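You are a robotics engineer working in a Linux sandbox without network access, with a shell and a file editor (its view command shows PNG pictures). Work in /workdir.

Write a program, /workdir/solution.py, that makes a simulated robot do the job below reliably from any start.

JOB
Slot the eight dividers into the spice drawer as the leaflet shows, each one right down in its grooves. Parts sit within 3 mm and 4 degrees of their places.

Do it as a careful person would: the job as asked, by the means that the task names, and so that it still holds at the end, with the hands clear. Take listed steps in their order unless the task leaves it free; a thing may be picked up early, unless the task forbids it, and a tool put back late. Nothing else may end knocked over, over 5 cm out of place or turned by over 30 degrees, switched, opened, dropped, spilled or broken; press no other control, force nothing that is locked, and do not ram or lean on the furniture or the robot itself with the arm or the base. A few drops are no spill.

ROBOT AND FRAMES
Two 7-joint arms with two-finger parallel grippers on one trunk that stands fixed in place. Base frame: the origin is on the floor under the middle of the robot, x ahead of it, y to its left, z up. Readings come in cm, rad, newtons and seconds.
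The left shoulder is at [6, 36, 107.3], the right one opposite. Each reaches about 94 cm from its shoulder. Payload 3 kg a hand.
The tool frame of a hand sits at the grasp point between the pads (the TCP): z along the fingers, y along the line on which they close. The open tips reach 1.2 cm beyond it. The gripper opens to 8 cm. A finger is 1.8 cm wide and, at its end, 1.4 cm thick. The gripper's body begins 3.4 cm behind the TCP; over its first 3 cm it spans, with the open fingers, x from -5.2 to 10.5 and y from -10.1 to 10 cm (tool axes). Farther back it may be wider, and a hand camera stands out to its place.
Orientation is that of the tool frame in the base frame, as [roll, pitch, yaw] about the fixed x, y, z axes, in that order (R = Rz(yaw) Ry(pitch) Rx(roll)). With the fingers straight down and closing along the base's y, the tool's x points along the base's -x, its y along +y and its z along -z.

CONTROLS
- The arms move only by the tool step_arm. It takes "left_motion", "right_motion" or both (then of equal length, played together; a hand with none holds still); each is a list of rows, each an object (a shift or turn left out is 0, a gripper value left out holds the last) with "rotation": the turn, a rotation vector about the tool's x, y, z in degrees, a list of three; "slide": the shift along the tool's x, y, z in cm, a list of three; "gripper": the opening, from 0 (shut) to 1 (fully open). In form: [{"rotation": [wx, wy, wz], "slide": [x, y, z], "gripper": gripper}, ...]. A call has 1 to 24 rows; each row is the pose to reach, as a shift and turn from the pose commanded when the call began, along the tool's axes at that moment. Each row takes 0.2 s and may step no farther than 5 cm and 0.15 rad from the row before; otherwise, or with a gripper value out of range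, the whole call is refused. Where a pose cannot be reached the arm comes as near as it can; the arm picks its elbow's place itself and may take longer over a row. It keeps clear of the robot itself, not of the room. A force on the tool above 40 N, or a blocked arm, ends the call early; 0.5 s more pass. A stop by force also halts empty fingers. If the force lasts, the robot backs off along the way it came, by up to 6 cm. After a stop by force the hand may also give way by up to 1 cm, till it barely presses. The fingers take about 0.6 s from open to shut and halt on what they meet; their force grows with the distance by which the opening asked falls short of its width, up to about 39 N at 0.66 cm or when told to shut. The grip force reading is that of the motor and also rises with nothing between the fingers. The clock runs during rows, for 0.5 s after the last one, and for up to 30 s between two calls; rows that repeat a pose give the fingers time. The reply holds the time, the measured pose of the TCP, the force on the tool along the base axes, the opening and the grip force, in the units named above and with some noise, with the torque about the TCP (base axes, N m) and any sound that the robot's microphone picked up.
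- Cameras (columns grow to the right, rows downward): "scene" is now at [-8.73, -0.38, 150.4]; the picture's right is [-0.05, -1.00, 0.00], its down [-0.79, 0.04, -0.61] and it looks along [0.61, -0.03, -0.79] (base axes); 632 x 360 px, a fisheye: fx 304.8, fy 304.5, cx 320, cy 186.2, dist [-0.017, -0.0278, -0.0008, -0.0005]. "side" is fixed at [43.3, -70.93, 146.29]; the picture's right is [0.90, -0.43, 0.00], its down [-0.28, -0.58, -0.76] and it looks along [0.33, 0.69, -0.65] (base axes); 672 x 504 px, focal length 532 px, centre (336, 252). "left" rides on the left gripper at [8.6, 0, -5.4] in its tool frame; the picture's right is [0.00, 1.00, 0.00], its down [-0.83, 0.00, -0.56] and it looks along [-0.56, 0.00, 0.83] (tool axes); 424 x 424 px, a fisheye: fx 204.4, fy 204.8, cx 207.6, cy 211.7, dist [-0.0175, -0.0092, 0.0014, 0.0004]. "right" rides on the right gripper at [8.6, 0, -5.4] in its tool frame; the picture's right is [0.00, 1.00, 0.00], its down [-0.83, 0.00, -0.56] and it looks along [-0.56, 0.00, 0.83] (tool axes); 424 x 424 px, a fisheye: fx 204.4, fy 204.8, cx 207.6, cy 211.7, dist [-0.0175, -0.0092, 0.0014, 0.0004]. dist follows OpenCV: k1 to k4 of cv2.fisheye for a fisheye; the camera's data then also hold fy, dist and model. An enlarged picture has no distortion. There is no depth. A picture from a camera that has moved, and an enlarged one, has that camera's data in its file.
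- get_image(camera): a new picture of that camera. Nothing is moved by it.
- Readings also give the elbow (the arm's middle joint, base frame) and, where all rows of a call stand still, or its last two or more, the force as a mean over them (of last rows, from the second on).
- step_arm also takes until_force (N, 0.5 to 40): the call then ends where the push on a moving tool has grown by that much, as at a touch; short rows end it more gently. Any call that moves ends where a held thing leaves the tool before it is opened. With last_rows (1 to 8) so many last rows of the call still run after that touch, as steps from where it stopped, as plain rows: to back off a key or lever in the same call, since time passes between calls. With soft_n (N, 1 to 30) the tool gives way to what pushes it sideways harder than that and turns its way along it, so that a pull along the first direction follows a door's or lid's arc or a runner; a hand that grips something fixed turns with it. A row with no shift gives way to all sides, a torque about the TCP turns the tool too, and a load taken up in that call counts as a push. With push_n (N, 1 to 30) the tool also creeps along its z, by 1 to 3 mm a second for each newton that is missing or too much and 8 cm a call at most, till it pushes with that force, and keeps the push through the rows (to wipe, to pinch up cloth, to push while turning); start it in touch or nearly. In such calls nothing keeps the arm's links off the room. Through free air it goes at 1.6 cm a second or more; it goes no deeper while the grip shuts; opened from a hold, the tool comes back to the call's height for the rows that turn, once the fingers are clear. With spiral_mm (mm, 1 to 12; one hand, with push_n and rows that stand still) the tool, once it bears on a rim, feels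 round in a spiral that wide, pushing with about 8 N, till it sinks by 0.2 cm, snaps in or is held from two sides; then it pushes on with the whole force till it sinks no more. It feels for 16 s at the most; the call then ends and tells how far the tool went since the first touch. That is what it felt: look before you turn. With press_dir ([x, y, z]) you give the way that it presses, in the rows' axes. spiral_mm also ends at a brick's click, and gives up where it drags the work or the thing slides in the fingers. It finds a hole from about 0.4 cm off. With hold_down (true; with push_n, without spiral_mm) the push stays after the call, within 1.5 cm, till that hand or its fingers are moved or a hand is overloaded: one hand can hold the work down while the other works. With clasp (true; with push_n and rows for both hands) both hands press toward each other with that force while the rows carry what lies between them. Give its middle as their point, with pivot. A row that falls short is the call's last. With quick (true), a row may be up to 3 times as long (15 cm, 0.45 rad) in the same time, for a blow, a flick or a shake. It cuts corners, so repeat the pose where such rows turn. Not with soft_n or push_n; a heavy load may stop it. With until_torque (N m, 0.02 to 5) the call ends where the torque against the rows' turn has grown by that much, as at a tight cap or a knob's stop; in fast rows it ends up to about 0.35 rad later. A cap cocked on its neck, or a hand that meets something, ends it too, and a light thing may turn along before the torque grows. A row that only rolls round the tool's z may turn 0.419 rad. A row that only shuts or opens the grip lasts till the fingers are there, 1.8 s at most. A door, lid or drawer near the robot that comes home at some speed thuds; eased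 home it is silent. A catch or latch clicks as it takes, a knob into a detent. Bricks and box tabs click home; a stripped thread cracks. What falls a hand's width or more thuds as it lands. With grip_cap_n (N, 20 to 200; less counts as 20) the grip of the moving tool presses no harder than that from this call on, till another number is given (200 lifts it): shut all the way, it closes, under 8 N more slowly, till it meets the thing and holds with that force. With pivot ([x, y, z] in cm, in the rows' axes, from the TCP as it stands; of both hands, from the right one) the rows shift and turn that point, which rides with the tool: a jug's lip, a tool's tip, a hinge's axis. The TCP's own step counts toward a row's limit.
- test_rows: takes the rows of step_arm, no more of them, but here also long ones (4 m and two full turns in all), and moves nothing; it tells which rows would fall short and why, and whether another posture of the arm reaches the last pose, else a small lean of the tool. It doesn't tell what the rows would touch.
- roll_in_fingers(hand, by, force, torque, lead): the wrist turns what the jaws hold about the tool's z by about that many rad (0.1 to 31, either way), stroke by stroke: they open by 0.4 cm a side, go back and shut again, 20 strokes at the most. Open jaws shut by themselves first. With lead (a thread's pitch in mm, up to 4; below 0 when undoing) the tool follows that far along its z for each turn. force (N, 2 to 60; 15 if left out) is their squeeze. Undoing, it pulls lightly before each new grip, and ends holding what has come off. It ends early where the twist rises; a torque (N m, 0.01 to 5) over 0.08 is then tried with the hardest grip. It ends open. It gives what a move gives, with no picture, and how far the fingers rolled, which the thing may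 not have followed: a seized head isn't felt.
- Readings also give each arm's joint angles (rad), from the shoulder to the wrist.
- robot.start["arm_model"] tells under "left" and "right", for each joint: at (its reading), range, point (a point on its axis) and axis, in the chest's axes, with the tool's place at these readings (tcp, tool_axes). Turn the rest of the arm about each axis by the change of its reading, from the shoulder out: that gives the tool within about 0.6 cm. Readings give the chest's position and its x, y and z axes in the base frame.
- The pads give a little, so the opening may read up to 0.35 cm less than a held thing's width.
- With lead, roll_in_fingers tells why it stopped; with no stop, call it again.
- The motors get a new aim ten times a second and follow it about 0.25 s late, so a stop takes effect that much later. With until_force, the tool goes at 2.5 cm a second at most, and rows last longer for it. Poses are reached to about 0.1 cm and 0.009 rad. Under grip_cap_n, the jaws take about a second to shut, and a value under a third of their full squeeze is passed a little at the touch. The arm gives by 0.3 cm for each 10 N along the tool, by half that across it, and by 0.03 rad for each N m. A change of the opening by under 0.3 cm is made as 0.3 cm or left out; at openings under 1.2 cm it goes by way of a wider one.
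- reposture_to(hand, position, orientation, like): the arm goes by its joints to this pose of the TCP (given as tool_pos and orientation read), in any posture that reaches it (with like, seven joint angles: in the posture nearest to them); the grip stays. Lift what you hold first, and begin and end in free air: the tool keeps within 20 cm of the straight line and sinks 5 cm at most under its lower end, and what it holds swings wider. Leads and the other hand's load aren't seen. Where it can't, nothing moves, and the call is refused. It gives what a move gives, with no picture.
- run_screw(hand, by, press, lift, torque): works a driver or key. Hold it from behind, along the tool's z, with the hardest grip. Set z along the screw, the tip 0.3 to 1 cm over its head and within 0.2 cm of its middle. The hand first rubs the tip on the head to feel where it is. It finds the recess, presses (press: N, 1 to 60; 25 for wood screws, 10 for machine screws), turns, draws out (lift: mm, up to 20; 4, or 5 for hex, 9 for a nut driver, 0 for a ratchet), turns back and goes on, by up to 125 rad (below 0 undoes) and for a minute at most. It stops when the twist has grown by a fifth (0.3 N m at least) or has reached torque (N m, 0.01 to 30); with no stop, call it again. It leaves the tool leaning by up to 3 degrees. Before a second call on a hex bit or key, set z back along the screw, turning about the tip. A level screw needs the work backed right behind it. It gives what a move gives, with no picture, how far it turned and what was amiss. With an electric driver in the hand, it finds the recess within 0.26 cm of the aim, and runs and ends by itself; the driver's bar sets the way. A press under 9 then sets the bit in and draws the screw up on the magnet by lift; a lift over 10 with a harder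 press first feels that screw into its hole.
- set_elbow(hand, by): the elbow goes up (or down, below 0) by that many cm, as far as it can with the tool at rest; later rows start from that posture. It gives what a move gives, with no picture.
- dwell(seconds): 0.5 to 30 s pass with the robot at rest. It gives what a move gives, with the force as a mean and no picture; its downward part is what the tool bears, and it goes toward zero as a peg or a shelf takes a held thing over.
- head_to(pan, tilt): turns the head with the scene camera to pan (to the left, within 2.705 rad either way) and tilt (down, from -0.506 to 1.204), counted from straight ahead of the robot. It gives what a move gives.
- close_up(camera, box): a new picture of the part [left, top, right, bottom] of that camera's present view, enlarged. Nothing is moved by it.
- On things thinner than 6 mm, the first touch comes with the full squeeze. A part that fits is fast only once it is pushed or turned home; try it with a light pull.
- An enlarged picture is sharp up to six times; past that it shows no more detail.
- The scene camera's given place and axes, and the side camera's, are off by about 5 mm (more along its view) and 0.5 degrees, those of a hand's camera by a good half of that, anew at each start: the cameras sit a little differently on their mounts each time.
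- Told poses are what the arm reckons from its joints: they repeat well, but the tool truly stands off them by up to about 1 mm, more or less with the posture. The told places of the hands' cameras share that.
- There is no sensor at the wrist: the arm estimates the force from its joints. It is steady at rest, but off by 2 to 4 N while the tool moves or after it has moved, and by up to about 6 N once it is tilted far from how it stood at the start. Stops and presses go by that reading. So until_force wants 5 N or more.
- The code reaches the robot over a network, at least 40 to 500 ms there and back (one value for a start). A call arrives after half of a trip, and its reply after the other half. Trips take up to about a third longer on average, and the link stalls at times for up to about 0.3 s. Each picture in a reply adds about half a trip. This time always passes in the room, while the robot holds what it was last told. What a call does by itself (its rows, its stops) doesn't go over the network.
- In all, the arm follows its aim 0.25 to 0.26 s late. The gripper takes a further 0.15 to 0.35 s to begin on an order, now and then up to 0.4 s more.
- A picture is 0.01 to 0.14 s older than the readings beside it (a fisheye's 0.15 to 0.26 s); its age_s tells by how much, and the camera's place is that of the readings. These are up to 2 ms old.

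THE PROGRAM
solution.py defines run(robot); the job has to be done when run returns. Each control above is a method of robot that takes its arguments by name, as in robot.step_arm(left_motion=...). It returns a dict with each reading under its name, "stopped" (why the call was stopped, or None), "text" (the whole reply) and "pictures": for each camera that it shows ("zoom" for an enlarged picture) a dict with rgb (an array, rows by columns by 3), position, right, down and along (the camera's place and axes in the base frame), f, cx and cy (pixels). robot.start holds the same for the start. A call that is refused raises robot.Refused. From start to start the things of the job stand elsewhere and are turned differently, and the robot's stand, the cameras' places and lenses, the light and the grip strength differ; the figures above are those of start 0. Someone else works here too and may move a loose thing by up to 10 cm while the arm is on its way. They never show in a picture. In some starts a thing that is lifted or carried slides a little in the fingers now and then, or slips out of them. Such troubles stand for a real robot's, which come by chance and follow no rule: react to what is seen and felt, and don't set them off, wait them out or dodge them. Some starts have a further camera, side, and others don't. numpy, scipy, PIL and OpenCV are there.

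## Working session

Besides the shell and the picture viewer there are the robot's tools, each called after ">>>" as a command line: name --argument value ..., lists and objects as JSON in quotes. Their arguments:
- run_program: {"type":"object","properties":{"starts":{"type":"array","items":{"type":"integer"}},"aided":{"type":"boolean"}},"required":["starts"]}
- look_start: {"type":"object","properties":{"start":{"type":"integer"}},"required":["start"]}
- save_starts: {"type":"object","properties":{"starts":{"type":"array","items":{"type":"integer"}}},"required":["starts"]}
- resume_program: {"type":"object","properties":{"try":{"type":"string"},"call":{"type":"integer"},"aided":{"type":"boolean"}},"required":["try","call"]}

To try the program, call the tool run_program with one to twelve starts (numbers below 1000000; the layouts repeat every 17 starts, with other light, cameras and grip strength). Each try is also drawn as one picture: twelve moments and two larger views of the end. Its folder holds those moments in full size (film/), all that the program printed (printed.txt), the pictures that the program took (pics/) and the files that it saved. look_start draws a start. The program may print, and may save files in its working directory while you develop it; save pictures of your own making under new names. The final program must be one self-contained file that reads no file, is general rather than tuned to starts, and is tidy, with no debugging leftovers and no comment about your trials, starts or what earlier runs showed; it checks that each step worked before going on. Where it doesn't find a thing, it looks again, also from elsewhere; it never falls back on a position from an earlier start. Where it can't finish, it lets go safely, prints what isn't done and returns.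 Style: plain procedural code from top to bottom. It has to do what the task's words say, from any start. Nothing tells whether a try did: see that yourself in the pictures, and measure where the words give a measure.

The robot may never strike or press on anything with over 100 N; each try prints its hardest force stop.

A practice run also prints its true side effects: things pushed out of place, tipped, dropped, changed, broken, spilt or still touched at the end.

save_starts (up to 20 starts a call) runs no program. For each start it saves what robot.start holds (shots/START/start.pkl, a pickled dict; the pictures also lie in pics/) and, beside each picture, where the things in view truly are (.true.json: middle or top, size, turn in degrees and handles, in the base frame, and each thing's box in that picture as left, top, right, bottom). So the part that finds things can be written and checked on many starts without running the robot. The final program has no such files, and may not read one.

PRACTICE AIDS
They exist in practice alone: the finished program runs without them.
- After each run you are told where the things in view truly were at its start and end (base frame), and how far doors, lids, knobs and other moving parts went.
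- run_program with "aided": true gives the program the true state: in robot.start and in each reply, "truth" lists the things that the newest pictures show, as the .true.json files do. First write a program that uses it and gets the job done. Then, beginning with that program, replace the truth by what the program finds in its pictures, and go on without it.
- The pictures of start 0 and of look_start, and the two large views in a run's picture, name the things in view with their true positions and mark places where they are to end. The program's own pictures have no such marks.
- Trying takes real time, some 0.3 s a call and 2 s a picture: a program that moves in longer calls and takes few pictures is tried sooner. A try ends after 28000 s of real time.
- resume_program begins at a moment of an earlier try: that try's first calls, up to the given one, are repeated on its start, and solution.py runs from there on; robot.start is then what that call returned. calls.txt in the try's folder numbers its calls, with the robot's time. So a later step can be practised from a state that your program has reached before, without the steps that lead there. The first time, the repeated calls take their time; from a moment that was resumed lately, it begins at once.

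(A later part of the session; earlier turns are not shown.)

```bash
cd /workdir && sed -n 900,1220p solution.py
```

```text
    if ease < -50:
        raise Trouble("the drawer is out of reach")
    return hand, grip, width


def hand_blocks(width):
    """The low and high corners of fingertip, finger, palm and camera, on one side of a hand that is this far open."""
    return np.array([[(-0.9, width / 2 - 0.7, -1), (0.9, width / 2 + 1.4, 1.2)],
                     [(-1.2, width / 2, -3.3), (1.2, width / 2 + 2.6, -1)],
                     [(-2.6, 0, -12), (2.6, 10.1, -3.2)], [(-6.5, 0, -12), (10.5, 2, -4.4)]])


def lattice(blocks, pitch):
    """Points all through these blocks and through their mirror images across y."""
    ticks = [[np.linspace(a, b, 1 + int(np.ceil((b - a) / pitch))) for a, b in zip(*block)] for block in blocks]
    points = np.array([point for axes in ticks for point in itertools.product(*axes)])
    return np.vstack([points, points * [1, -1, 1]])


def clearance(blocks, poses, points):
    """How far each block of a hand, at each of these poses, is from each point."""
    local = (points - poses[:, None, :3, 3]) @ poses[:, :3, :3]
    local[..., 1] = abs(local[..., 1])
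    return np.array([norm(local - local.clip(low, high), axis=2) for low, high in blocks])


def flat_grips(kind):
    """Tool poses that take a divider across its height, and how awkward each is."""
    leans = (0, 12, -12, 24, -24, 36, -36, 50, -50, 66, -66, 82, -82)
    options = list(itertools.product(FLAT_HOLDS[kind], (-1, 1), (-90, 90), (0, 180), leans, (1.2, 1.02, 0.4, -0.2)))
    poses = np.array([frame(end * x, 0, -HEIGHT / 2, roll=face) @ frame(0, 0, 0, heading, lean) @ frame(z=back) @ DOWN
                      for x, end, face, heading, lean, back in options])
    edge = lattice([[(-LENGTH[kind] / 2, 0.075, 0), (LENGTH[kind] / 2, 0.225, 0)]], 0.16)
    distances = clearance(hand_blocks(HEIGHT), poses, edge)
    touch = (distances[0] == 0).sum(1) * 0.15 * 0.16
    costs = np.array([4 + x / 6 + abs(lean) / 12 for x, _, _, _, lean, _ in options]) - 2 * np.minimum(touch, 1.1)
    fine = (touch > 0.55) & (distances[2:].min((0, 2)) > 0.6)
    return poses[fine], costs[fine]


def width_of(grip):
    """How much of a divider lies between the fingers in this grip."""
    return HEIGHT if abs(grip[2, 1]) > 0.7 else THICK


def ground_round(job, part, scene, beside=0.2):
    """A grid round a divider, and how high the things of the scene stand on its points or so near beside them."""
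    grid = plan_grid(*(centre_of(part)[:2] + np.array([[-36], [36]])).T, TABLE, 0.2)
    return grid, cv2.dilate(heights(scene, job["edge"], grid), np.ones((3, 3)), iterations=round(beside / 0.2))


def has_room(grid, ground, poses, width):
    """Whether the hand, this far open, comes down to each of these poses clear of the ground's heights."""
    soles, fine = hand_blocks(width), poses[:, 2, 2] < -0.64
    soles[:, 0, 2] = soles[:, 1, 2]
    for back in (0, 2, 4.5, 7):
        local = lattice(soles, 0.6) - [0, 0, back]
        points = local @ poses[fine, :3, :3].transpose(0, 2, 1) + poses[fine, None, :3, 3]
        fine[fine] = (points[..., 2] - read_off(ground, grid, points) > -0.03).all(1)
    return fine


def placing(job, hand, poses, slot):
    """How easily this hand gets a divider that it holds at each of these poses into its place."""
    return ease_of(job, hand, np.array(seats(job["drawer"][0]["pose"], slot))[:, None] @ poses).max(0).clip(-10)


def meeting(job, giver, grip, slot):
    """How a divider that is held across its height is best passed on over the drawer, both hands leaning toward each
    other: the ease of it, the other hand's grip and the divider's pose."""
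    taker, (poses, costs), options = other(giver), grips(slot[0]), []
    room = clearance(hand_blocks(3), poses, place(grip, lattice(hand_blocks(HEIGHT), 2))).min((0, 2))
    merits = placing(job, taker, poses, slot) - costs + np.interp(room, (0, 0.6, 0.9, 4), (-200, -70, -8, -5))
    spots = np.array(list(itertools.product((12, 9, 6), (0, 15, -15, 30, -30))))
    places = np.array([frame(job["edge"] + x, 0, TABLE + 22, yaw) for x, yaw in spots])
    for then, merit in zip(poses, merits):
        up, left, turn = -unit(then[:3, 2] + grip[:3, 2]), SIDE[giver] * unit(then[:3, 2] - grip[:3, 2]), np.eye(4)
        turn[:3, :3] = np.cross(left, up), left, up
        meetings = raised(places @ turn, LENGTH[slot[0]] / 2 * abs(up[0]))
        ease = np.minimum(ease_of(job, giver, meetings @ grip), ease_of(job, taker, meetings @ then)).clip(None, 5)
        ease += abs(spots - spots[0]) @ [-0.3, -0.1]
        options.append((merit + ease.max(), then, meetings[ease.argmax()]))
    return max(options, key=lambda option: option[0])


def pick_up_ways(job, part, slot, scene):
    """The ways to take a loose divider, best first: the hand, its grip and how far it stands askew to that grip."""
    (grid, ground), options = ground_round(job, part, but(part, scene)), []
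    for (poses, costs), sink, tilt in ((grips(part["kind"]), 0, 14), (flat_grips(part["kind"]), 0.3, 8)):
        for roll in (0, -1, 1, -2, 2):
            askew = frame(z=sink * abs(roll), roll=tilt * roll)
            room = has_room(grid, ground, part["pose"] @ poses @ askew, width_of(poses[0]) + 1.6)
            for hand in SIDE:
                ease = ease_of(job, hand, part["pose"] @ poses @ askew) - costs - 2 * abs(roll)
                options += [(ease[i], hand, poses[i], askew) for i in np.flatnonzero(room & (ease > -50))]
    ways = []
    for ease, hand, grip, askew in sorted(options, key=lambda option: -option[0])[:200]:
        upright = width_of(grip) == THICK
        ease += placing(job, hand, grip[None], slot)[0] if upright else meeting(job, hand, grip, slot)[0]
        if ease > -50:
            ways.append((ease + job["chance"].normal(0, 0.2 * job["mishaps"]), hand, grip, askew))
    ways.sort(key=lambda way: -way[0])
    return [way[1:] for way in ways]


def drag_ends(job, part, slot, scene, start):
    """Poses to which the ground under a lying divider is worth dragging, best first: a hand reaches its near end
    there and has more room round it. Away from the robot it goes only where it can be taken."""
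    half, tall = LENGTH[part["kind"]] / 2, [item for item in scene if item["kind"] != "stand"]
    poses, efforts = slides(job, patch(-half, half, HEIGHT / 2, start), scene, (half / 4 + 2.5, 2.5), 0.6)
    ends = poses @ frame(x=half - 1.5)
    reach = np.max([margin(job, hand, ends @ frame(yaw=180, pitch=-12) @ DOWN) for hand in SIDE], axis=0) - 1
    fingers, palm, camera = patch(-1, 1, 5.5), patch(-2.6, 2.6, 10.3), patch(0, 10.5, 2)
    room = np.min([gap(fingers, ends, scene), gap(palm, ends, tall), gap(camera, ends, tall)], axis=0)
    merits = np.minimum(reach, room).clip(None, 1.5) - efforts / 2
    better = np.argsort(-merits)[:(merits > merits[efforts.argmin()] + 0.5).sum()]
    for pose in poses[better[np.isin(np.arange(len(better)), np.arange(30) ** 2 * 2)]]:
        dragged = dict(part, pose=pose @ inv(start) @ part["pose"])
        if pose[0, 3] < start[0, 3] + 1 or pick_up_ways(job, dragged, slot, scene):
            yield pose


def drag_way(job, part, slot, scene):
    """How a lying divider is best dragged into the open: the hand, its opening, and its poses with the fingertips on
    the divider's face at the start and at the end. None if nothing is gained."""
    half, middle, heading = LENGTH[part["kind"]] / 2, centre_of(part), yaw_of(part["pose"])
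    if abs(part["pose"][2, 1]) < 0.7 or middle[2] > TABLE + 2.2:
        return None
    start = frame(*middle[:2], TABLE, heading + 180 * (abs(heading) < 90))
    grid, ground = ground_round(job, part, scene, 0.6)
    holds = (0, 6, 90), (half / 2 - 2.3, 6, 90), (half / 2, 1.5, 0)
    for end in drag_ends(job, part, slot, scene, start):
        path = np.array([start @ nudge(share * step_between(start, end)) for share in np.linspace(0, 1, 7)])
        options = []
        for hand, (near, width, turn), way, lean in itertools.product(SIDE, holds, (0, 180), range(-40, 41, 10)):
            presses = path @ frame(near, 0, middle[2] - TABLE + 1.5, turn + way, lean) @ DOWN
            ease = ease_of(job, hand, presses).min() - abs(lean) / 5 - near / 4 + width / 2
            if ease > -50 and np.ptp(twist(job, hand, presses)[0]) < 90:
                if has_room(grid, ground, presses, width).all():
                    options.append((ease, hand, width, presses[0], presses[-1]))
        if options:
            return max(options, key=lambda option: option[0])[1:]
    return None


# ---------------------------------------------------------------- finding the things

def begin(robot):
    """All that the program keeps track of. A group is a piece of furniture and the dividers that stand in it."""
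    start, stands = robot.start, []
    for kinds, half, blocks in ((("long", "short") * 2, 11.3, (-8.4, -2.2, 2.2, 8.4)), (("cross",) * 4, 11, (-7, 7))):
        parts = [dict(make_divider(kind), pose=frame(x, 0, BASE + HEIGHT, -90)) for kind, x in zip(kinds, LANES)]
        stands.append([dict(make_stand(half, blocks), pose=np.eye(4))] + parts)
    chest = np.array(start["chest position"]), np.array(start["chest axes"])
    return {"robot": robot, "now": start, "drawer": [dict(make_drawer(), pose=np.eye(4))], "stands": stands,
            "held": None, "loose": [], "mount": {hand: np.eye(4) for hand in SIDE}, "chance": np.random.default_rng(0),
            "shoulder": {hand: chest[0] + start["arm_model"][hand]["point"][0] @ chest[1] for hand in SIDE}}


def everything(job):
    return job["drawer"] + standing(job) + job["loose"] + ([job["held"]["part"]] if job["held"] else [])


def group_of(job, part):
    return next(group for group in [job["drawer"]] + job["stands"] if any(item is part for item in group))


def regroup(job, part, into):
    """Takes a divider off the list that it is on, or out of the hand, and adds it to another list."""
    for group in [job["drawer"], job["loose"]] + job["stands"]:
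        group[:] = but(part, group)
    job["held"] = None
    into.append(part)


def over(job, hand, point, height, heading=0):
    """The upright tool pose at this height over the table that is as near to a point as the arm likes."""
    out = point[:2] - job["shoulder"][hand][:2]
    return frame(*(job["shoulder"][hand][:2] + unit(out) * min(norm(out), 73)), TABLE + height, heading) @ DOWN


def find(job, group, spots, within):
    """Searches for a group round these spots: with the head's camera and, if that fails, with a hand's from above."""
    others = [item for rest in [job["drawer"]] + job["stands"] if rest is not group for item in rest]
    for hand in SIDE:
        park(job, hand)
    job["robot"].head_to(pan=0, tilt=0.62)
    job["now"] = job["robot"].dwell(seconds=0.5)
    table = np.array([[x, y, TABLE + 3] for x in (50, 108) for y in (-66, 66)])
    pic = picture(job, "scene", picture(job, "scene"), table)
    share = search(pic, group, others, spots, within)
    for spot in spots:
        if share < 0.5:
            hand = max(free_hands(job), key=lambda name: SIDE[name] * spot[1])
            use(job, hand)
            go(job, hand, over(job, hand, np.array(spot), 30), rest=2)
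            share = search(picture(job, hand), group, others, [spot], within)
    if share < 0.5:
        raise Trouble(f"the {group[0]['kind']} was not found")


def locate(job, pics, group, play=ON_TABLE):
    """Measures where a group is from a hand's pictures; if it is not about where it was, it is searched for anew."""
    before = levelled(group[0]["pose"])
    tried = [(fit(pics, group, everything(job), play, before), group[0]["pose"])]
    if tried[0][0] < 0.65:
        move_together(group, before)
        sweep(pics, group, everything(job), (4, 4, 0, 0, 0, 0.1), 0.3)
        sweep(pics, group, everything(job), (1, 1, 0, 0, 0, 0.04), 0.1)
        tried.append((fit(pics, group, everything(job), play, reaches=(6, 4, 3, 2, 2)), group[0]["pose"]))
    share, pose = max(tried, key=lambda trial: trial[0])
    move_together(group, pose)
    moved, afresh = apart(group[0], before), not job["mishaps"]
    enough = 0.6 if moved > 1.5 else 0.52 if afresh else 0.4
    if share < enough or afresh and moved > 4 or out_of_step(pics[:1], group, everything(job)):
        move_together(group, before)
        find(job, group, [before[:2, 3]], 14)
        raise Trouble(f"the {group[0]['kind']} was not where it had been")


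def look_over(job, hand, group):
    """Measures a group from above."""
    use(job, hand)
    go(job, hand, over(job, hand, group[0]["pose"][:3, 3], 20), rest=2)
    pic = picture(job, hand)
    locate(job, [pic], group, ROUGHLY_ON_TABLE)
    return pic


def calibrate(job, hand):
    """Measures how the hand's camera sits on its mount, from views of the drawer from three sides."""
    drawer, lens = job["drawer"], frame(8.6, 0, -5.4)
    pics = [look_over(job, hand, drawer)]
    for heading in (-55, -110):
        go(job, hand, over(job, hand, drawer[0]["pose"][:3, 3], 15, heading * SIDE[hand]), rest=2)
        pics.append(picture(job, hand))
    anchor, play, told = levelled(drawer[0]["pose"]), np.append(ON_TABLE, CAMERA_PLAY), job["mount"][hand]
    mount = told
    for reach in (9, 6, 4, 3, 2, 2):
        seen = [(pic, find_edges(pic, marks, reach)) for pic, marks in outlines(pics, drawer, everything(job))]
        pose = drawer[0]["pose"]
        lever = np.vstack([np.hstack([leverage(m, pose), -leverage(m, pic["tool"] @ mount @ lens)]) for pic, m in seen])
        strayed = np.append(step_between(anchor, pose), step_between(lens, mount @ lens))
        step = solve(lever, *joined([marks for _, marks in seen]), strayed, play)
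        move_together(drawer, pose @ nudge(step[:6]))
        old, mount = mount, mount @ lens @ nudge(step[6:]) @ inv(lens)
        for pic in pics:
            pic["eye"] = pic["tool"] @ mount @ inv(pic["tool"] @ old) @ pic["eye"]
    if min(support([pic], drawer, everything(job)) for pic in pics) < 0.5:
        raise Trouble(f"the views of the {hand} hand's camera do not agree")
    job["mount"][hand] = mount


def find_table_edge(job, hand):
    """Measures how near the robot the table ends."""
    nearest, y = corners_of(job["drawer"][0])[:, 0].min(), job["drawer"][0]["pose"][1, 3]
    for back in (0, 8):
        go(job, hand, over(job, hand, np.array([nearest + 2 - back, y]), 28), rest=2)
        job["edge"], strength = table_edge(picture(job, hand), nearest + 3)
        if strength > 0.2:
            return
    raise Trouble("the table's edge was not found")


def examine(job, part, slot):
    """Measures how a divider stands in its lane or its grooves, from above and beside the spot where it is held."""
    group, (_, hand, grip, _) = group_of(job, part), best_way(job, part, slot)
    views = [raised(part["pose"] @ grip, 8) @ frame(y=aside) for aside in (-7, 7)]
    use(job, hand)
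    go(job, hand, max(views, key=lambda view: margin(job, hand, view)), grip=0.35, rest=2)
    pics = [picture(job, hand)]
    locate(job, pics, group)
    if part["kind"] == "short":
        pics.append(picture(job, hand, pics[0], corners_of(part)))
    if group is job["drawer"]:
        share = fit(pics, [part], everything(job), IN_GROOVES)
    else:
        guesses = [(part["pose"], [], 0), (part["pose"], [(2, 0.3, 0, 0, 0, 0)], 0.03)]
        share = best_fit(pics, [part], everything(job), IN_LANE, guesses)
        turn_right_way(pics[-1:], part, [np.eye(4), frame(yaw=180)], 1.0)
    if share < 0.55:
        regroup(job, part, job["loose"])
        raise Trouble(f"a {part['kind']} divider is not where it should stand")


def look_for(job, part):
    """Finds a loose divider from three sides round its last pose; returns the pictures, or none if it is not seen."""
    last = part["pose"]
    for spread in (1, 4):
        spot = last[:3, 3] + job["chance"].normal(0, spread, 3)
        hand = max(SIDE, key=lambda name: margin(job, name, frame(*spot[:2], TABLE) @ DOWN))
        use(job, hand)
        middle, pics = job["chance"].uniform(-20, 20) - twist(job, hand, frame(*spot) @ DOWN)[1], []
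        for heading in middle + np.array([110, 0, -110]) * SIDE[hand]:
            go(job, hand, over(job, hand, place(frame(*spot, heading), [-5, 0, 0]), 22, heading), grip=0.35, rest=2)
            pics.append(picture(job, hand))
        share = fit_loose(pics, part, but(part, everything(job)), job["edge"], job["chance"])
        if share > 0.45:
            return pics
        part["pose"] = levelled(last, 0)
    return []


def look_at_work(job):
    """Measures the drawer, and how the divider sits in the fingers, in the same pictures; tells how far it had slid."""
    hand, part, grip = (job["held"][name] for name in ("hand", "part", "grip"))
    before = part["pose"] = tool(job, hand) @ inv(grip)
    whole = picture(job, hand)
    near = [place(tool(job, hand), [[low, -2, 0], [high, 2, 0]]) for low, high in ((-3, 4.5), (4, 10))]
    pics = [whole] + [picture(job, hand, whole, points) for points in near]
    locate(job, pics, job["drawer"])
    share = fit_held(pics, part, everything(job))
    if share < 0.25:
        raise Trouble("the divider in the fingers could not be made out")
    job["held"]["grip"] = inv(part["pose"]) @ tool(job, hand)
    return step_between(before, part["pose"])


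# ---------------------------------------------------------------- handling

def slide_drawer(job, goal):
```

```bash
cd /workdir && sed -n 1220,1540p solution.py
```

```text
def slide_drawer(job, goal):
    """Takes the drawer by a wall, slides it over the table toward a pose and measures where it has come to."""
    drawer = job["drawer"]
    hand, grip, width = wall_grip(job, goal)
    use(job, hand)
    go(job, hand, raised(drawer[0]["pose"] @ grip, 9), grip=(width + 2.4) / 8, rest=2)
    locate(job, [picture(job, hand)], drawer)
    go(job, hand, raised(drawer[0]["pose"] @ grip, 3))
    go(job, hand, drawer[0]["pose"] @ grip, pace=1.5, until_force=8)
    set_grip(job, hand, 0)
    if abs(opening(job, hand) - width) > 0.5:
        raise Trouble("the fingers did not close on the drawer's wall")
    grip = inv(drawer[0]["pose"]) @ tool(job, hand)
    move(job, hand, levelled(goal, drawer[0]["pose"][2, 3]) @ grip, pace=1, until_force=20)
    move_together(drawer, levelled(tool(job, hand) @ inv(grip)))
    set_grip(job, hand, width + 2)
    lift_clear(job, hand)
    look_over(job, hand, drawer)


def take(job, hand, part, grip, askew=np.eye(4)):
    """Takes a divider by its top edge or across its height."""
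    width, goal = width_of(grip), part["pose"] @ grip @ askew
    go(job, hand, goal @ frame(z=-2.8), grip=(width + 1.6) / 8)
    if move(job, hand, goal, pace=1, until_force=8):
        settle(job, hand, goal)
    if norm(step_between(goal, tool(job, hand))[:3]) > 0.4:
        raise Trouble("the fingers did not get round the divider")
    set_grip(job, hand, 0)
    if abs(opening(job, hand) - width) > 0.3:
        let_go(job, hand)
        raise Trouble("the fingers did not close on the divider")
    off = step_between(grip, inv(part["pose"]) @ tool(job, hand)) * [1, 0, 1, width == HEIGHT, 1, 0]
    regroup(job, part, [])
    job["held"] = {"hand": hand, "part": part, "grip": grip @ nudge(off), "mishaps": 0}


def lift(job):
    """Lifts the held divider clear, and checks that it has come along and nothing else with it."""
    hand, part, grip = (job["held"][name] for name in ("hand", "part", "grip"))
    start = tool(job, hand)
    lift_clear(job, hand)
    if abs(opening(job, hand) - width_of(grip)) > 0.3:
        raise Trouble("the divider slipped out of the fingers")
    if job["now"][hand + "_force"][2] < -9:
        move(job, hand, start, pace=1)
        regroup(job, part, job["loose"])
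        raise Trouble("the divider is stuck")


def take_from_stand(job, part, slot):
    """Looks at a divider in its lane and takes it."""
    examine(job, part, slot)
    _, hand, grip, _ = best_way(job, part, slot)
    use(job, hand)
    go(job, hand, raised(part["pose"] @ grip, 6), rest=2)
    locate(job, [picture(job, hand)], group_of(job, part))
    take(job, hand, part, grip)


def pick_up(job, part, slot, pics):
    """Takes a loose divider that these pictures show, after a closer look; tells whether there is a way to."""
    for _ in range(2):
        ways, before = pick_up_ways(job, part, slot, everything(job)), part["pose"]
        if not ways:
            return False
        hand, grip, askew = ways[0]
        above = part["pose"] @ grip @ askew @ frame(z=-7)
        use(job, hand)
        lift_clear(job, hand)
        go(job, hand, raised(above, max(0, TABLE + 15 - above[2, 3])))
        go(job, hand, above, rest=2)
        pics = pics + [picture(job, hand)]
        turn_right_way(pics, part, FLIPS, 1.0)
        share = fit(pics, [part], everything(job), LOOSE)
        if share > 0.4 and apart(part, before) < 1:
            take(job, hand, part, grip, askew)
            return True
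    raise Trouble(f"the views of the fallen {part['kind']} divider do not agree")


def drag(job, part, hand, width, start, end):
    """Presses the spread fingertips on a lying divider, and drags it over the table."""
    use(job, hand)
    lift_clear(job, hand)
    go(job, hand, raised(start, 12), grip=width / 8)
    move(job, hand, raised(start, 1.2), pace=2.5, until_force=8)
    press = {"push_n": 8, "press_dir": (-start[2, :3]).tolist()}
    move(job, hand, tool(job, hand), rest=10, **press)
    move(job, hand, raised(end, tool(job, hand)[2, 3] - end[2, 3]), pace=0.8, **press)
    part["pose"] = tool(job, hand) @ inv(start) @ part["pose"]
    lift_clear(job, hand)


def make_room(job, part, slot):
    """Drags a loose divider into the open, or else slides the drawer away from it; tells whether either was of use."""
    way = drag_way(job, part, slot, but(part, everything(job)))
    if way:
        drag(job, part, *way)
        return True
    poses, efforts = drawer_slides(job)
    merits = gap(job["drawer"][0], poses, [part]).clip(None, 8) - efforts
    if merits.max() < merits[efforts.argmin()] + 0.7:
        return False
    slide_drawer(job, poses[merits.argmax()])
    return True


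def fetch(job, slots):
    """Takes a divider for these places: a fallen one if it can be had, else the one in its stand nearest the drawer."""
    slot = slots[0]
    for part in job["loose"][::-1]:
        pics = look_for(job, part)
        if pics and seated_in(job, part, slots):
            return regroup(job, part, job["drawer"])
        if pics and pick_up(job, part, slot, pics):
            return
        if all(abs(place(inv(job["drawer"][0]["pose"]), centre_of(part))[:2]) < (HALF_WIDE, HALF_DEEP)):
            raise Trouble(f"the {part['kind']} divider that fell into the drawer could not be taken")
        if pics and make_room(job, part, slot):
            raise Trouble(f"there was no room round the fallen {part['kind']} divider")
    spares = [item for item in standing(job) if item["kind"] == slot[0]]
    if not spares:
        raise Trouble(f"the fallen {slot[0]} divider could not be taken")
    part = min(spares, key=lambda item: (best_way(job, item, slot)[0] < -50, abs(item["pose"][1, 3])))
    take_from_stand(job, part, within_reach(job, part, slots))


def hand_over(job, slot):
    """Passes a divider that is held across its height to the other hand, which takes it by its top edge."""
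    giver, part, grip = (job["held"][name] for name in ("hand", "part", "grip"))
    taker, (_, then, part["pose"]) = other(giver), meeting(job, giver, grip, slot)
    use(job, giver)
    here, there = tool(job, giver), part["pose"] @ grip
    go(job, giver, frame(*(there - here)[:3, 3]) @ here, pace=3)
    go(job, giver, there, pace=3)
    go(job, taker, part["pose"] @ then @ frame(z=-16), grip=0.5)
    go(job, taker, part["pose"] @ then @ frame(z=-6), rest=2)
    pics, pose = [picture(job, hand) for hand in SIDE], tool(job, giver)
    before = part["pose"] = pose @ inv(grip)
    guesses = [(pose @ frame(pitch=sag), [(1, 0, 0, 0.3, 0.2, 0)], 0.03) for sag in (0, -20, 20)]
    share = best_fit(pics, [handle(pose), part], everything(job), LOOSE, [(pose, [], 0)] + guesses)
    turn_right_way(pics, part, FLIPS, 2.0)
    if share < 0.3:
        raise Trouble("the divider in the fingers could not be made out")
    job["held"]["grip"] = inv(part["pose"]) @ pose
    if apart(part, before) > 4:
        raise Trouble("the divider had turned in the fingers")
    take(job, taker, part, then)
    let_go(job, giver)
    go(job, giver, tool(job, giver) @ frame(z=-10))
    park(job, giver)


def insert(job, slot):
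    """Carries the held divider over its grooves and lowers it; once both ends are in, it goes straight down from
    there. One that binds deep in its grooves is let go, to find its own way to the drawer's floor."""
    held, drawer, along = job["held"], job["drawer"][0], -0.15 * job["held"]["mishaps"]
    _, hand, _, goal = best_way(job, held["part"], slot)

    def aim(height):
        return drawer["pose"] @ goal @ frame(x=along, z=height) @ held["grip"]

    use(job, hand)
    go(job, hand, aim(9), pace=3.5, rest=2)
    look_at_work(job)
    for by_chance in (0.25, -0.25, 0, 0):
        go(job, hand, aim(6.4), pace=1.5)
        go(job, hand, aim(5.7), pace=1, rest=2)
        look_at_work(job)
        settle(job, hand, aim(5.7))
        press_down(job, hand, aim(3.6), 7)
        slid = look_at_work(job)
        if step_between(tool(job, hand), aim(3.6))[2] < 0.6 and abs(slid[4]) < 0.04:
            break
        along = along + 0.3 * np.sign(slid[4]) if abs(slid[4]) > 0.02 else by_chance
    else:
        raise Trouble("the divider does not enter its grooves")
    if slot[0] != "short":
        along = place(inv(drawer["pose"] @ goal) @ held["part"]["pose"], [0, 0, -HEIGHT])[0]
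    press_down(job, hand, aim(-0.3), 12)
    above = tool(job, hand)[2, 3] - aim(0)[2, 3]
    if above > 1.6 or above > 0.5 and abs(look_at_work(job)[4]) > 0.04:
        raise Trouble("the divider stops short of the drawer's floor")
    set_grip(job, hand, 1.8)
    held["part"]["pose"] = drawer["pose"] @ goal
    regroup(job, held["part"], job["drawer"])
    lift_clear(job, hand)


# ---------------------------------------------------------------- the steps of the job

def get_bearings(job):
    """Finds the drawer, the stands and the table's edge, and measures the hands' cameras."""
    attempt(job, find, job["drawer"], [(78, 0)], 22)
    for group in job["stands"]:
        attempt(job, find, group, [(78, -33), (78, 33)], 22)
    for hand in ("right", "left"):
        attempt(job, calibrate, hand)
        attempt(job, look_over, hand, max(job["stands"], key=lambda group: group[0]["pose"][1, 3] * SIDE[hand]))
    attempt(job, find_table_edge, "left")


def bring_near(job, slots):
    """Slides the drawer until the arms reach these places in it about as well as they can."""
    for _ in range(4):
        goal, best = drawer_spot(job, slots)
        if eases(job, slots, job["drawer"][0]["pose"][None]).min() >= min(best - 2, 3):
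            return
        slide_drawer(job, goal)


def within_reach(job, part, slots):
    """The first of these places to which an arm can take a divider, after sliding the drawer if need be."""
    if all(best_way(job, part, slot)[0] < -50 for slot in slots):
        bring_near(job, slots[:1])
    for slot in slots:
        if best_way(job, part, slot)[0] > -50:
            return slot
    raise Trouble("the drawer could not be brought into reach")


def seated_in(job, part, slots):
    """That one of these places in which a divider stands right down, or None."""
    for slot in slots:
        off = min(apart(part, pose) for pose in seats(job["drawer"][0]["pose"], slot))
        if off < 0.3:
            return slot
    return None


def put_in(job, slots):
    """Gets a divider into one of these places, from whatever state an earlier attempt has left, and checks it there.
    Returns the place."""
    if not job["held"] and not seated_in(job, job["drawer"][-1], slots):
        fetch(job, slots)
    if job["held"]:
        lift(job)
        if width_of(job["held"]["grip"]) == HEIGHT:
            hand_over(job, slots[0])
        insert(job, within_reach(job, job["held"]["part"], slots))
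    part = job["drawer"][-1]
    examine(job, part, seated_in(job, part, slots))
    slot = seated_in(job, part, slots)
    if not slot:
        regroup(job, part, job["loose"])
        raise Trouble(f"a {part['kind']} divider is not right down in its grooves")
    return slot


def put_back(job):
    """Slides the drawer back to about where it stood."""
    drawer = job["drawer"][0]
    for _ in range(3):
        if apart(drawer, job["home"]) > 4.5:
            poses, _ = drawer_slides(job)
            slide_drawer(job, min(poses, key=lambda pose: apart(dict(drawer, pose=pose), job["home"])))
    if norm((drawer["pose"] - job["home"])[:2, 3]) > 4.5:
        raise Trouble("the drawer could not be slid back")


def set_down(job):
    """Lowers the held divider over the drawer until it rests on something, and lets go of it."""
    hand, part, grip = (job["held"][name] for name in ("hand", "part", "grip"))
    use(job, hand)
    heading = twist(job, hand, tool(job, hand))[0]
    move(job, hand, over(job, hand, job["drawer"][0]["pose"][:3, 3], 16, heading), pace=3, until_force=10)
    move(job, hand, raised(tool(job, hand), TABLE + 2 - tool(job, hand)[2, 3]), pace=1, until_force=6)
    part["pose"] = tool(job, hand) @ inv(grip)
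    regroup(job, part, job["loose"])
    let_go(job, hand)
    lift_clear(job, hand)


def recover(job):
    """After a mishap: takes note of a divider that has left the fingers, frees the hands and lifts them clear. A
    divider that is held badly is set down, to be taken afresh."""
    held, job["now"] = job["held"], job["robot"].dwell(seconds=0.5)
    if held and opening(job, held["hand"]) < THICK / 2:
        held["part"]["pose"] = tool(job, held["hand"]) @ inv(held["grip"])
        regroup(job, held["part"], job["loose"])
    for hand in free_hands(job):
        if job["now"][hand + "_finger_force"] > 5 or tool(job, hand)[2, 2] > -0.9:
            let_go(job, hand)
    for hand in SIDE:
        lift_clear(job, hand)
    if job["held"]:
        held["mishaps"] += 1
        if held["mishaps"] > 2 or abs(opening(job, held["hand"]) - width_of(held["grip"])) > 0.5:
            set_down(job)


def attempt(job, step, *details):
    """Carries out a step; after a mishap it recovers and begins the step again."""
    for job["mishaps"] in range(RETRIES + 1):
        try:
            return step(job, *details)
        except (Trouble, job["robot"].Refused) as trouble:
            recover(job)
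            if job["mishaps"] == RETRIES:
                raise
            print(f"Trying again: {trouble}.")


def run(robot):
    """Does the job; if it cannot be finished, lets go safely and says what is left."""
    job, to_do = begin(robot), list(LEAFLET)
    try:
        get_bearings(job)
        job["home"] = levelled(job["drawer"][0]["pose"])
        attempt(job, bring_near, to_do)
        while to_do:
            to_do.remove(attempt(job, put_in, [slot for slot in to_do if slot[0] == to_do[0][0]]))
        attempt(job, put_back)
        print("All eight dividers are down in their grooves.")
    except (Trouble, robot.Refused) as trouble:
        print(f"Stopped: {trouble}. Not done: {', '.join(slot[0] + ' divider' for slot in to_do) or 'drawer back'}.")
        if job["held"]:
            set_down(job)
    for hand in SIDE:
        park(job, hand)
```

```bash
cd /workdir && ls runs/028_start111/film | head -30; cat > /tmp/measure.py <<'E'
import numpy as np
# start: drawer start xy | drawer end x y yaw | dividers x y yaw (2 long, 4 cross, 2 short), as told after the runs
D = """
102 79.1 6.0 | 77.9 6.2 -97 | 83.6 5.5 -97 76.0 6.5 -97 81.2 17.1 -7 80.5 11.6 -7 79.8 6.0 -7 78.4 -5.1 -7 72.3 1.3 173 86.0 -0.4 -7
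103 79.3 7.4 | 77.5 7.6 -93 | 83.2 7.3 -93 75.6 7.7 -93 80.0 18.6 -3 79.7 13.1 -3 79.4 7.5 -3 78.8 -3.7 -3 72.2 2.2 177 86.0 1.5 -3
104 75.1 10.9 | 74.9 11.0 92 | 69.2 10.8 -88 76.8 11.0 -88 73.3 -0.3 2 73.1 5.3 2 73.0 10.9 2 72.6 22.1 2 79.7 16.7 2 65.9 16.2 -178
105 75.1 6.3 | 73.6 6.3 -89 | 79.3 6.4 -89 71.7 6.3 -89 75.2 17.6 1 75.3 12.0 1 75.5 6.4 1 75.7 -4.8 -179 68.7 0.7 -179 82.5 0.9 1
106 74.0 3.4 | 72.7 3.4 -87 | 78.4 3.7 -87 70.8 3.3 -87 74.0 14.7 3 74.3 9.1 3 74.6 3.5 3 75.2 -7.7 3 68.1 -2.5 -177 81.8 -1.7 3
107 75.6 6.7 | 75.4 6.7 -93 | 81.1 6.4 87 73.5 6.9 -93 77.9 17.8 -3 77.6 12.2 -3 77.3 6.7 -3 76.7 -4.6 -3 70.2 1.5 177 83.9 0.6 -3
108 84.4 1.6 | 82.7 1.8 -78 | 88.3 3.0 -78 80.8 1.4 -78 82.3 13.2 12 83.4 7.7 12 84.5 2.2 12 86.8 -8.7 12 79.0 -4.7 -169 92.4 -1.9 12
109 79.4 7.1 | 78.2 6.9 -78 | 83.8 8.1 -78 76.3 6.5 -78 77.7 18.3 12 78.8 12.8 12 80.0 7.3 12 82.4 -3.6 12 74.6 0.4 -168 88.0 3.3 12
110 73.9 8.2 | 72.4 8.3 -89 | 78.1 8.4 -89 70.5 8.2 91 74.1 19.5 1 74.2 13.9 1 74.3 8.3 1 74.5 -2.9 1 67.6 2.6 -179 81.3 2.9 1
111 77.7 6.3 | 76.3 6.3 -100 | 81.9 5.4 -100 74.4 6.7 -100 80.1 17.0 -10 79.1 11.5 -10 78.1 6.0 -10 76.2 -5.0 -10 70.4 1.7 170 84.0 -0.7 -11
112 77.4 3.8 | 75.6 3.8 -85 | 81.3 4.3 95 73.7 3.6 -85 76.6 15.1 5 77.0 9.6 5 77.5 4.0 5 78.4 -7.2 5 71.1 -2.2 -176 84.8 -1.0 5
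113 74.5 -1.4 | 72.7 -1.6 -97 | 78.4 -2.3 83 70.8 -1.4 83 76.0 9.3 -7 75.3 3.7 -7 74.6 -1.8 -7 73.1 -13.0 -7 67.0 -6.6 173 80.7 -8.3 -7
114 79.7 10.9 | 78.2 11.0 -91 | 83.9 11.0 -91 76.3 11.0 -91 80.2 22.2 -1 80.2 16.6 0 80.1 11.0 0 80.0 -0.2 -1 73.3 5.5 179 87.0 5.4 -1
115 75.3 3.3 | 73.8 3.3 -98 | 79.4 2.5 82 71.9 3.5 82 77.2 14.1 -8 76.4 8.6 -8 75.7 3.1 -8 74.1 -8.1 -8 68.0 -1.6 172 81.7 -3.5 -8
116 76.5 2.6 | 75.2 2.5 -84 | 80.8 3.1 96 73.2 2.3 96 75.9 13.9 6 76.5 8.2 6 77.0 2.7 6 78.2 -8.4 6 70.8 -3.6 -174 84.5 -2.2 6
117 80.3 -5.1 | 78.6 -5.4 -169 | 79.7 -11.1 11 78.3 -3.5 11 90.0 -5.2 101 84.5 -6.3 -79 79.0 -7.3 -79 68.0 -9.4 -79 72.2 -1.5 101 74.8 -15.1 -79
118 75.5 6.1 | 73.7 6.3 -92 | 79.4 6.1 -92 71.8 6.3 -92 75.9 17.4 -2 75.8 11.8 -2 75.6 6.2 -2 75.2 -4.9 -2 68.5 0.8 178 82.3 0.4 -2
"""
goal = [[(0,-3.8),(0,3.8)]]*2 + [[(x,0) for x in (-11.2,-5.6,0,11.2)]]*4 + [[(5.6,6.9),(5.6,-6.9)]]*2
for line in D.strip().splitlines():
    a,b,c = [np.array(p.split(),float) for p in line.split("|")]
    t=np.radians(b[2]); R=np.array([[np.cos(t),-np.sin(t)],[np.sin(t),np.cos(t)]])
    mid=b[:2]+R@[0,1.9]; c=c.reshape(8,3); loc=(c[:,:2]-mid)@R
    d=[np.linalg.norm(np.array(g)-l,axis=1) for g,l in zip(goal,loc)]
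    used={(goal[i][k.argmin()]) for i,k in enumerate(d)}
    ang=abs((c[:,2]-b[2]+45)%90-45).max()
    print(int(a[0]),"places",len(used),"worst %.1f mm"%(10*max(k.min() for k in d)),"turn %.0f deg"%ang,"drawer moved %.1f cm"%np.linalg.norm(a[1:]-b[:2]))
E
python /tmp/measure.py; for s in 111 118; do echo == $s; grep -n -i "left the tool\|thud" runs/028_start$s/calls.txt | head; done; cmp solution.py runs/028_start118/solution.py && echo same file
```

```text
00_0s.png
01_20s.png
02_51s.png
03_89s.png
04_130s.png
05_166s.png
06_241s.png
07_301s.png
08_420s.png
09_582s.png
10_647s.png
11_752s.png
102 places 8 worst 0.8 mm turn 0 deg drawer moved 1.2 cm
103 places 8 worst 0.9 mm turn 0 deg drawer moved 1.8 cm
104 places 8 worst 1.0 mm turn 0 deg drawer moved 0.2 cm
105 places 8 worst 1.2 mm turn 0 deg drawer moved 1.5 cm
106 places 8 worst 1.1 mm turn 0 deg drawer moved 1.3 cm
107 places 8 worst 1.6 mm turn 0 deg drawer moved 0.2 cm
108 places 8 worst 1.1 mm turn 1 deg drawer moved 1.7 cm
109 places 8 worst 1.3 mm turn 0 deg drawer moved 1.2 cm
110 places 8 worst 1.0 mm turn 0 deg drawer moved 1.5 cm
111 places 8 worst 0.9 mm turn 1 deg drawer moved 1.4 cm
112 places 8 worst 0.9 mm turn 1 deg drawer moved 1.8 cm
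113 places 8 worst 1.3 mm turn 0 deg drawer moved 1.8 cm
114 places 8 worst 2.0 mm turn 1 deg drawer moved 1.5 cm
115 places 8 worst 0.9 mm turn 0 deg drawer moved 1.5 cm
116 places 8 worst 1.1 mm turn 0 deg drawer moved 1.3 cm
117 places 8 worst 1.1 mm turn 0 deg drawer moved 1.7 cm
118 places 8 worst 0.9 mm turn 0 deg drawer moved 1.8 cm
== 111
== 118
same file
```

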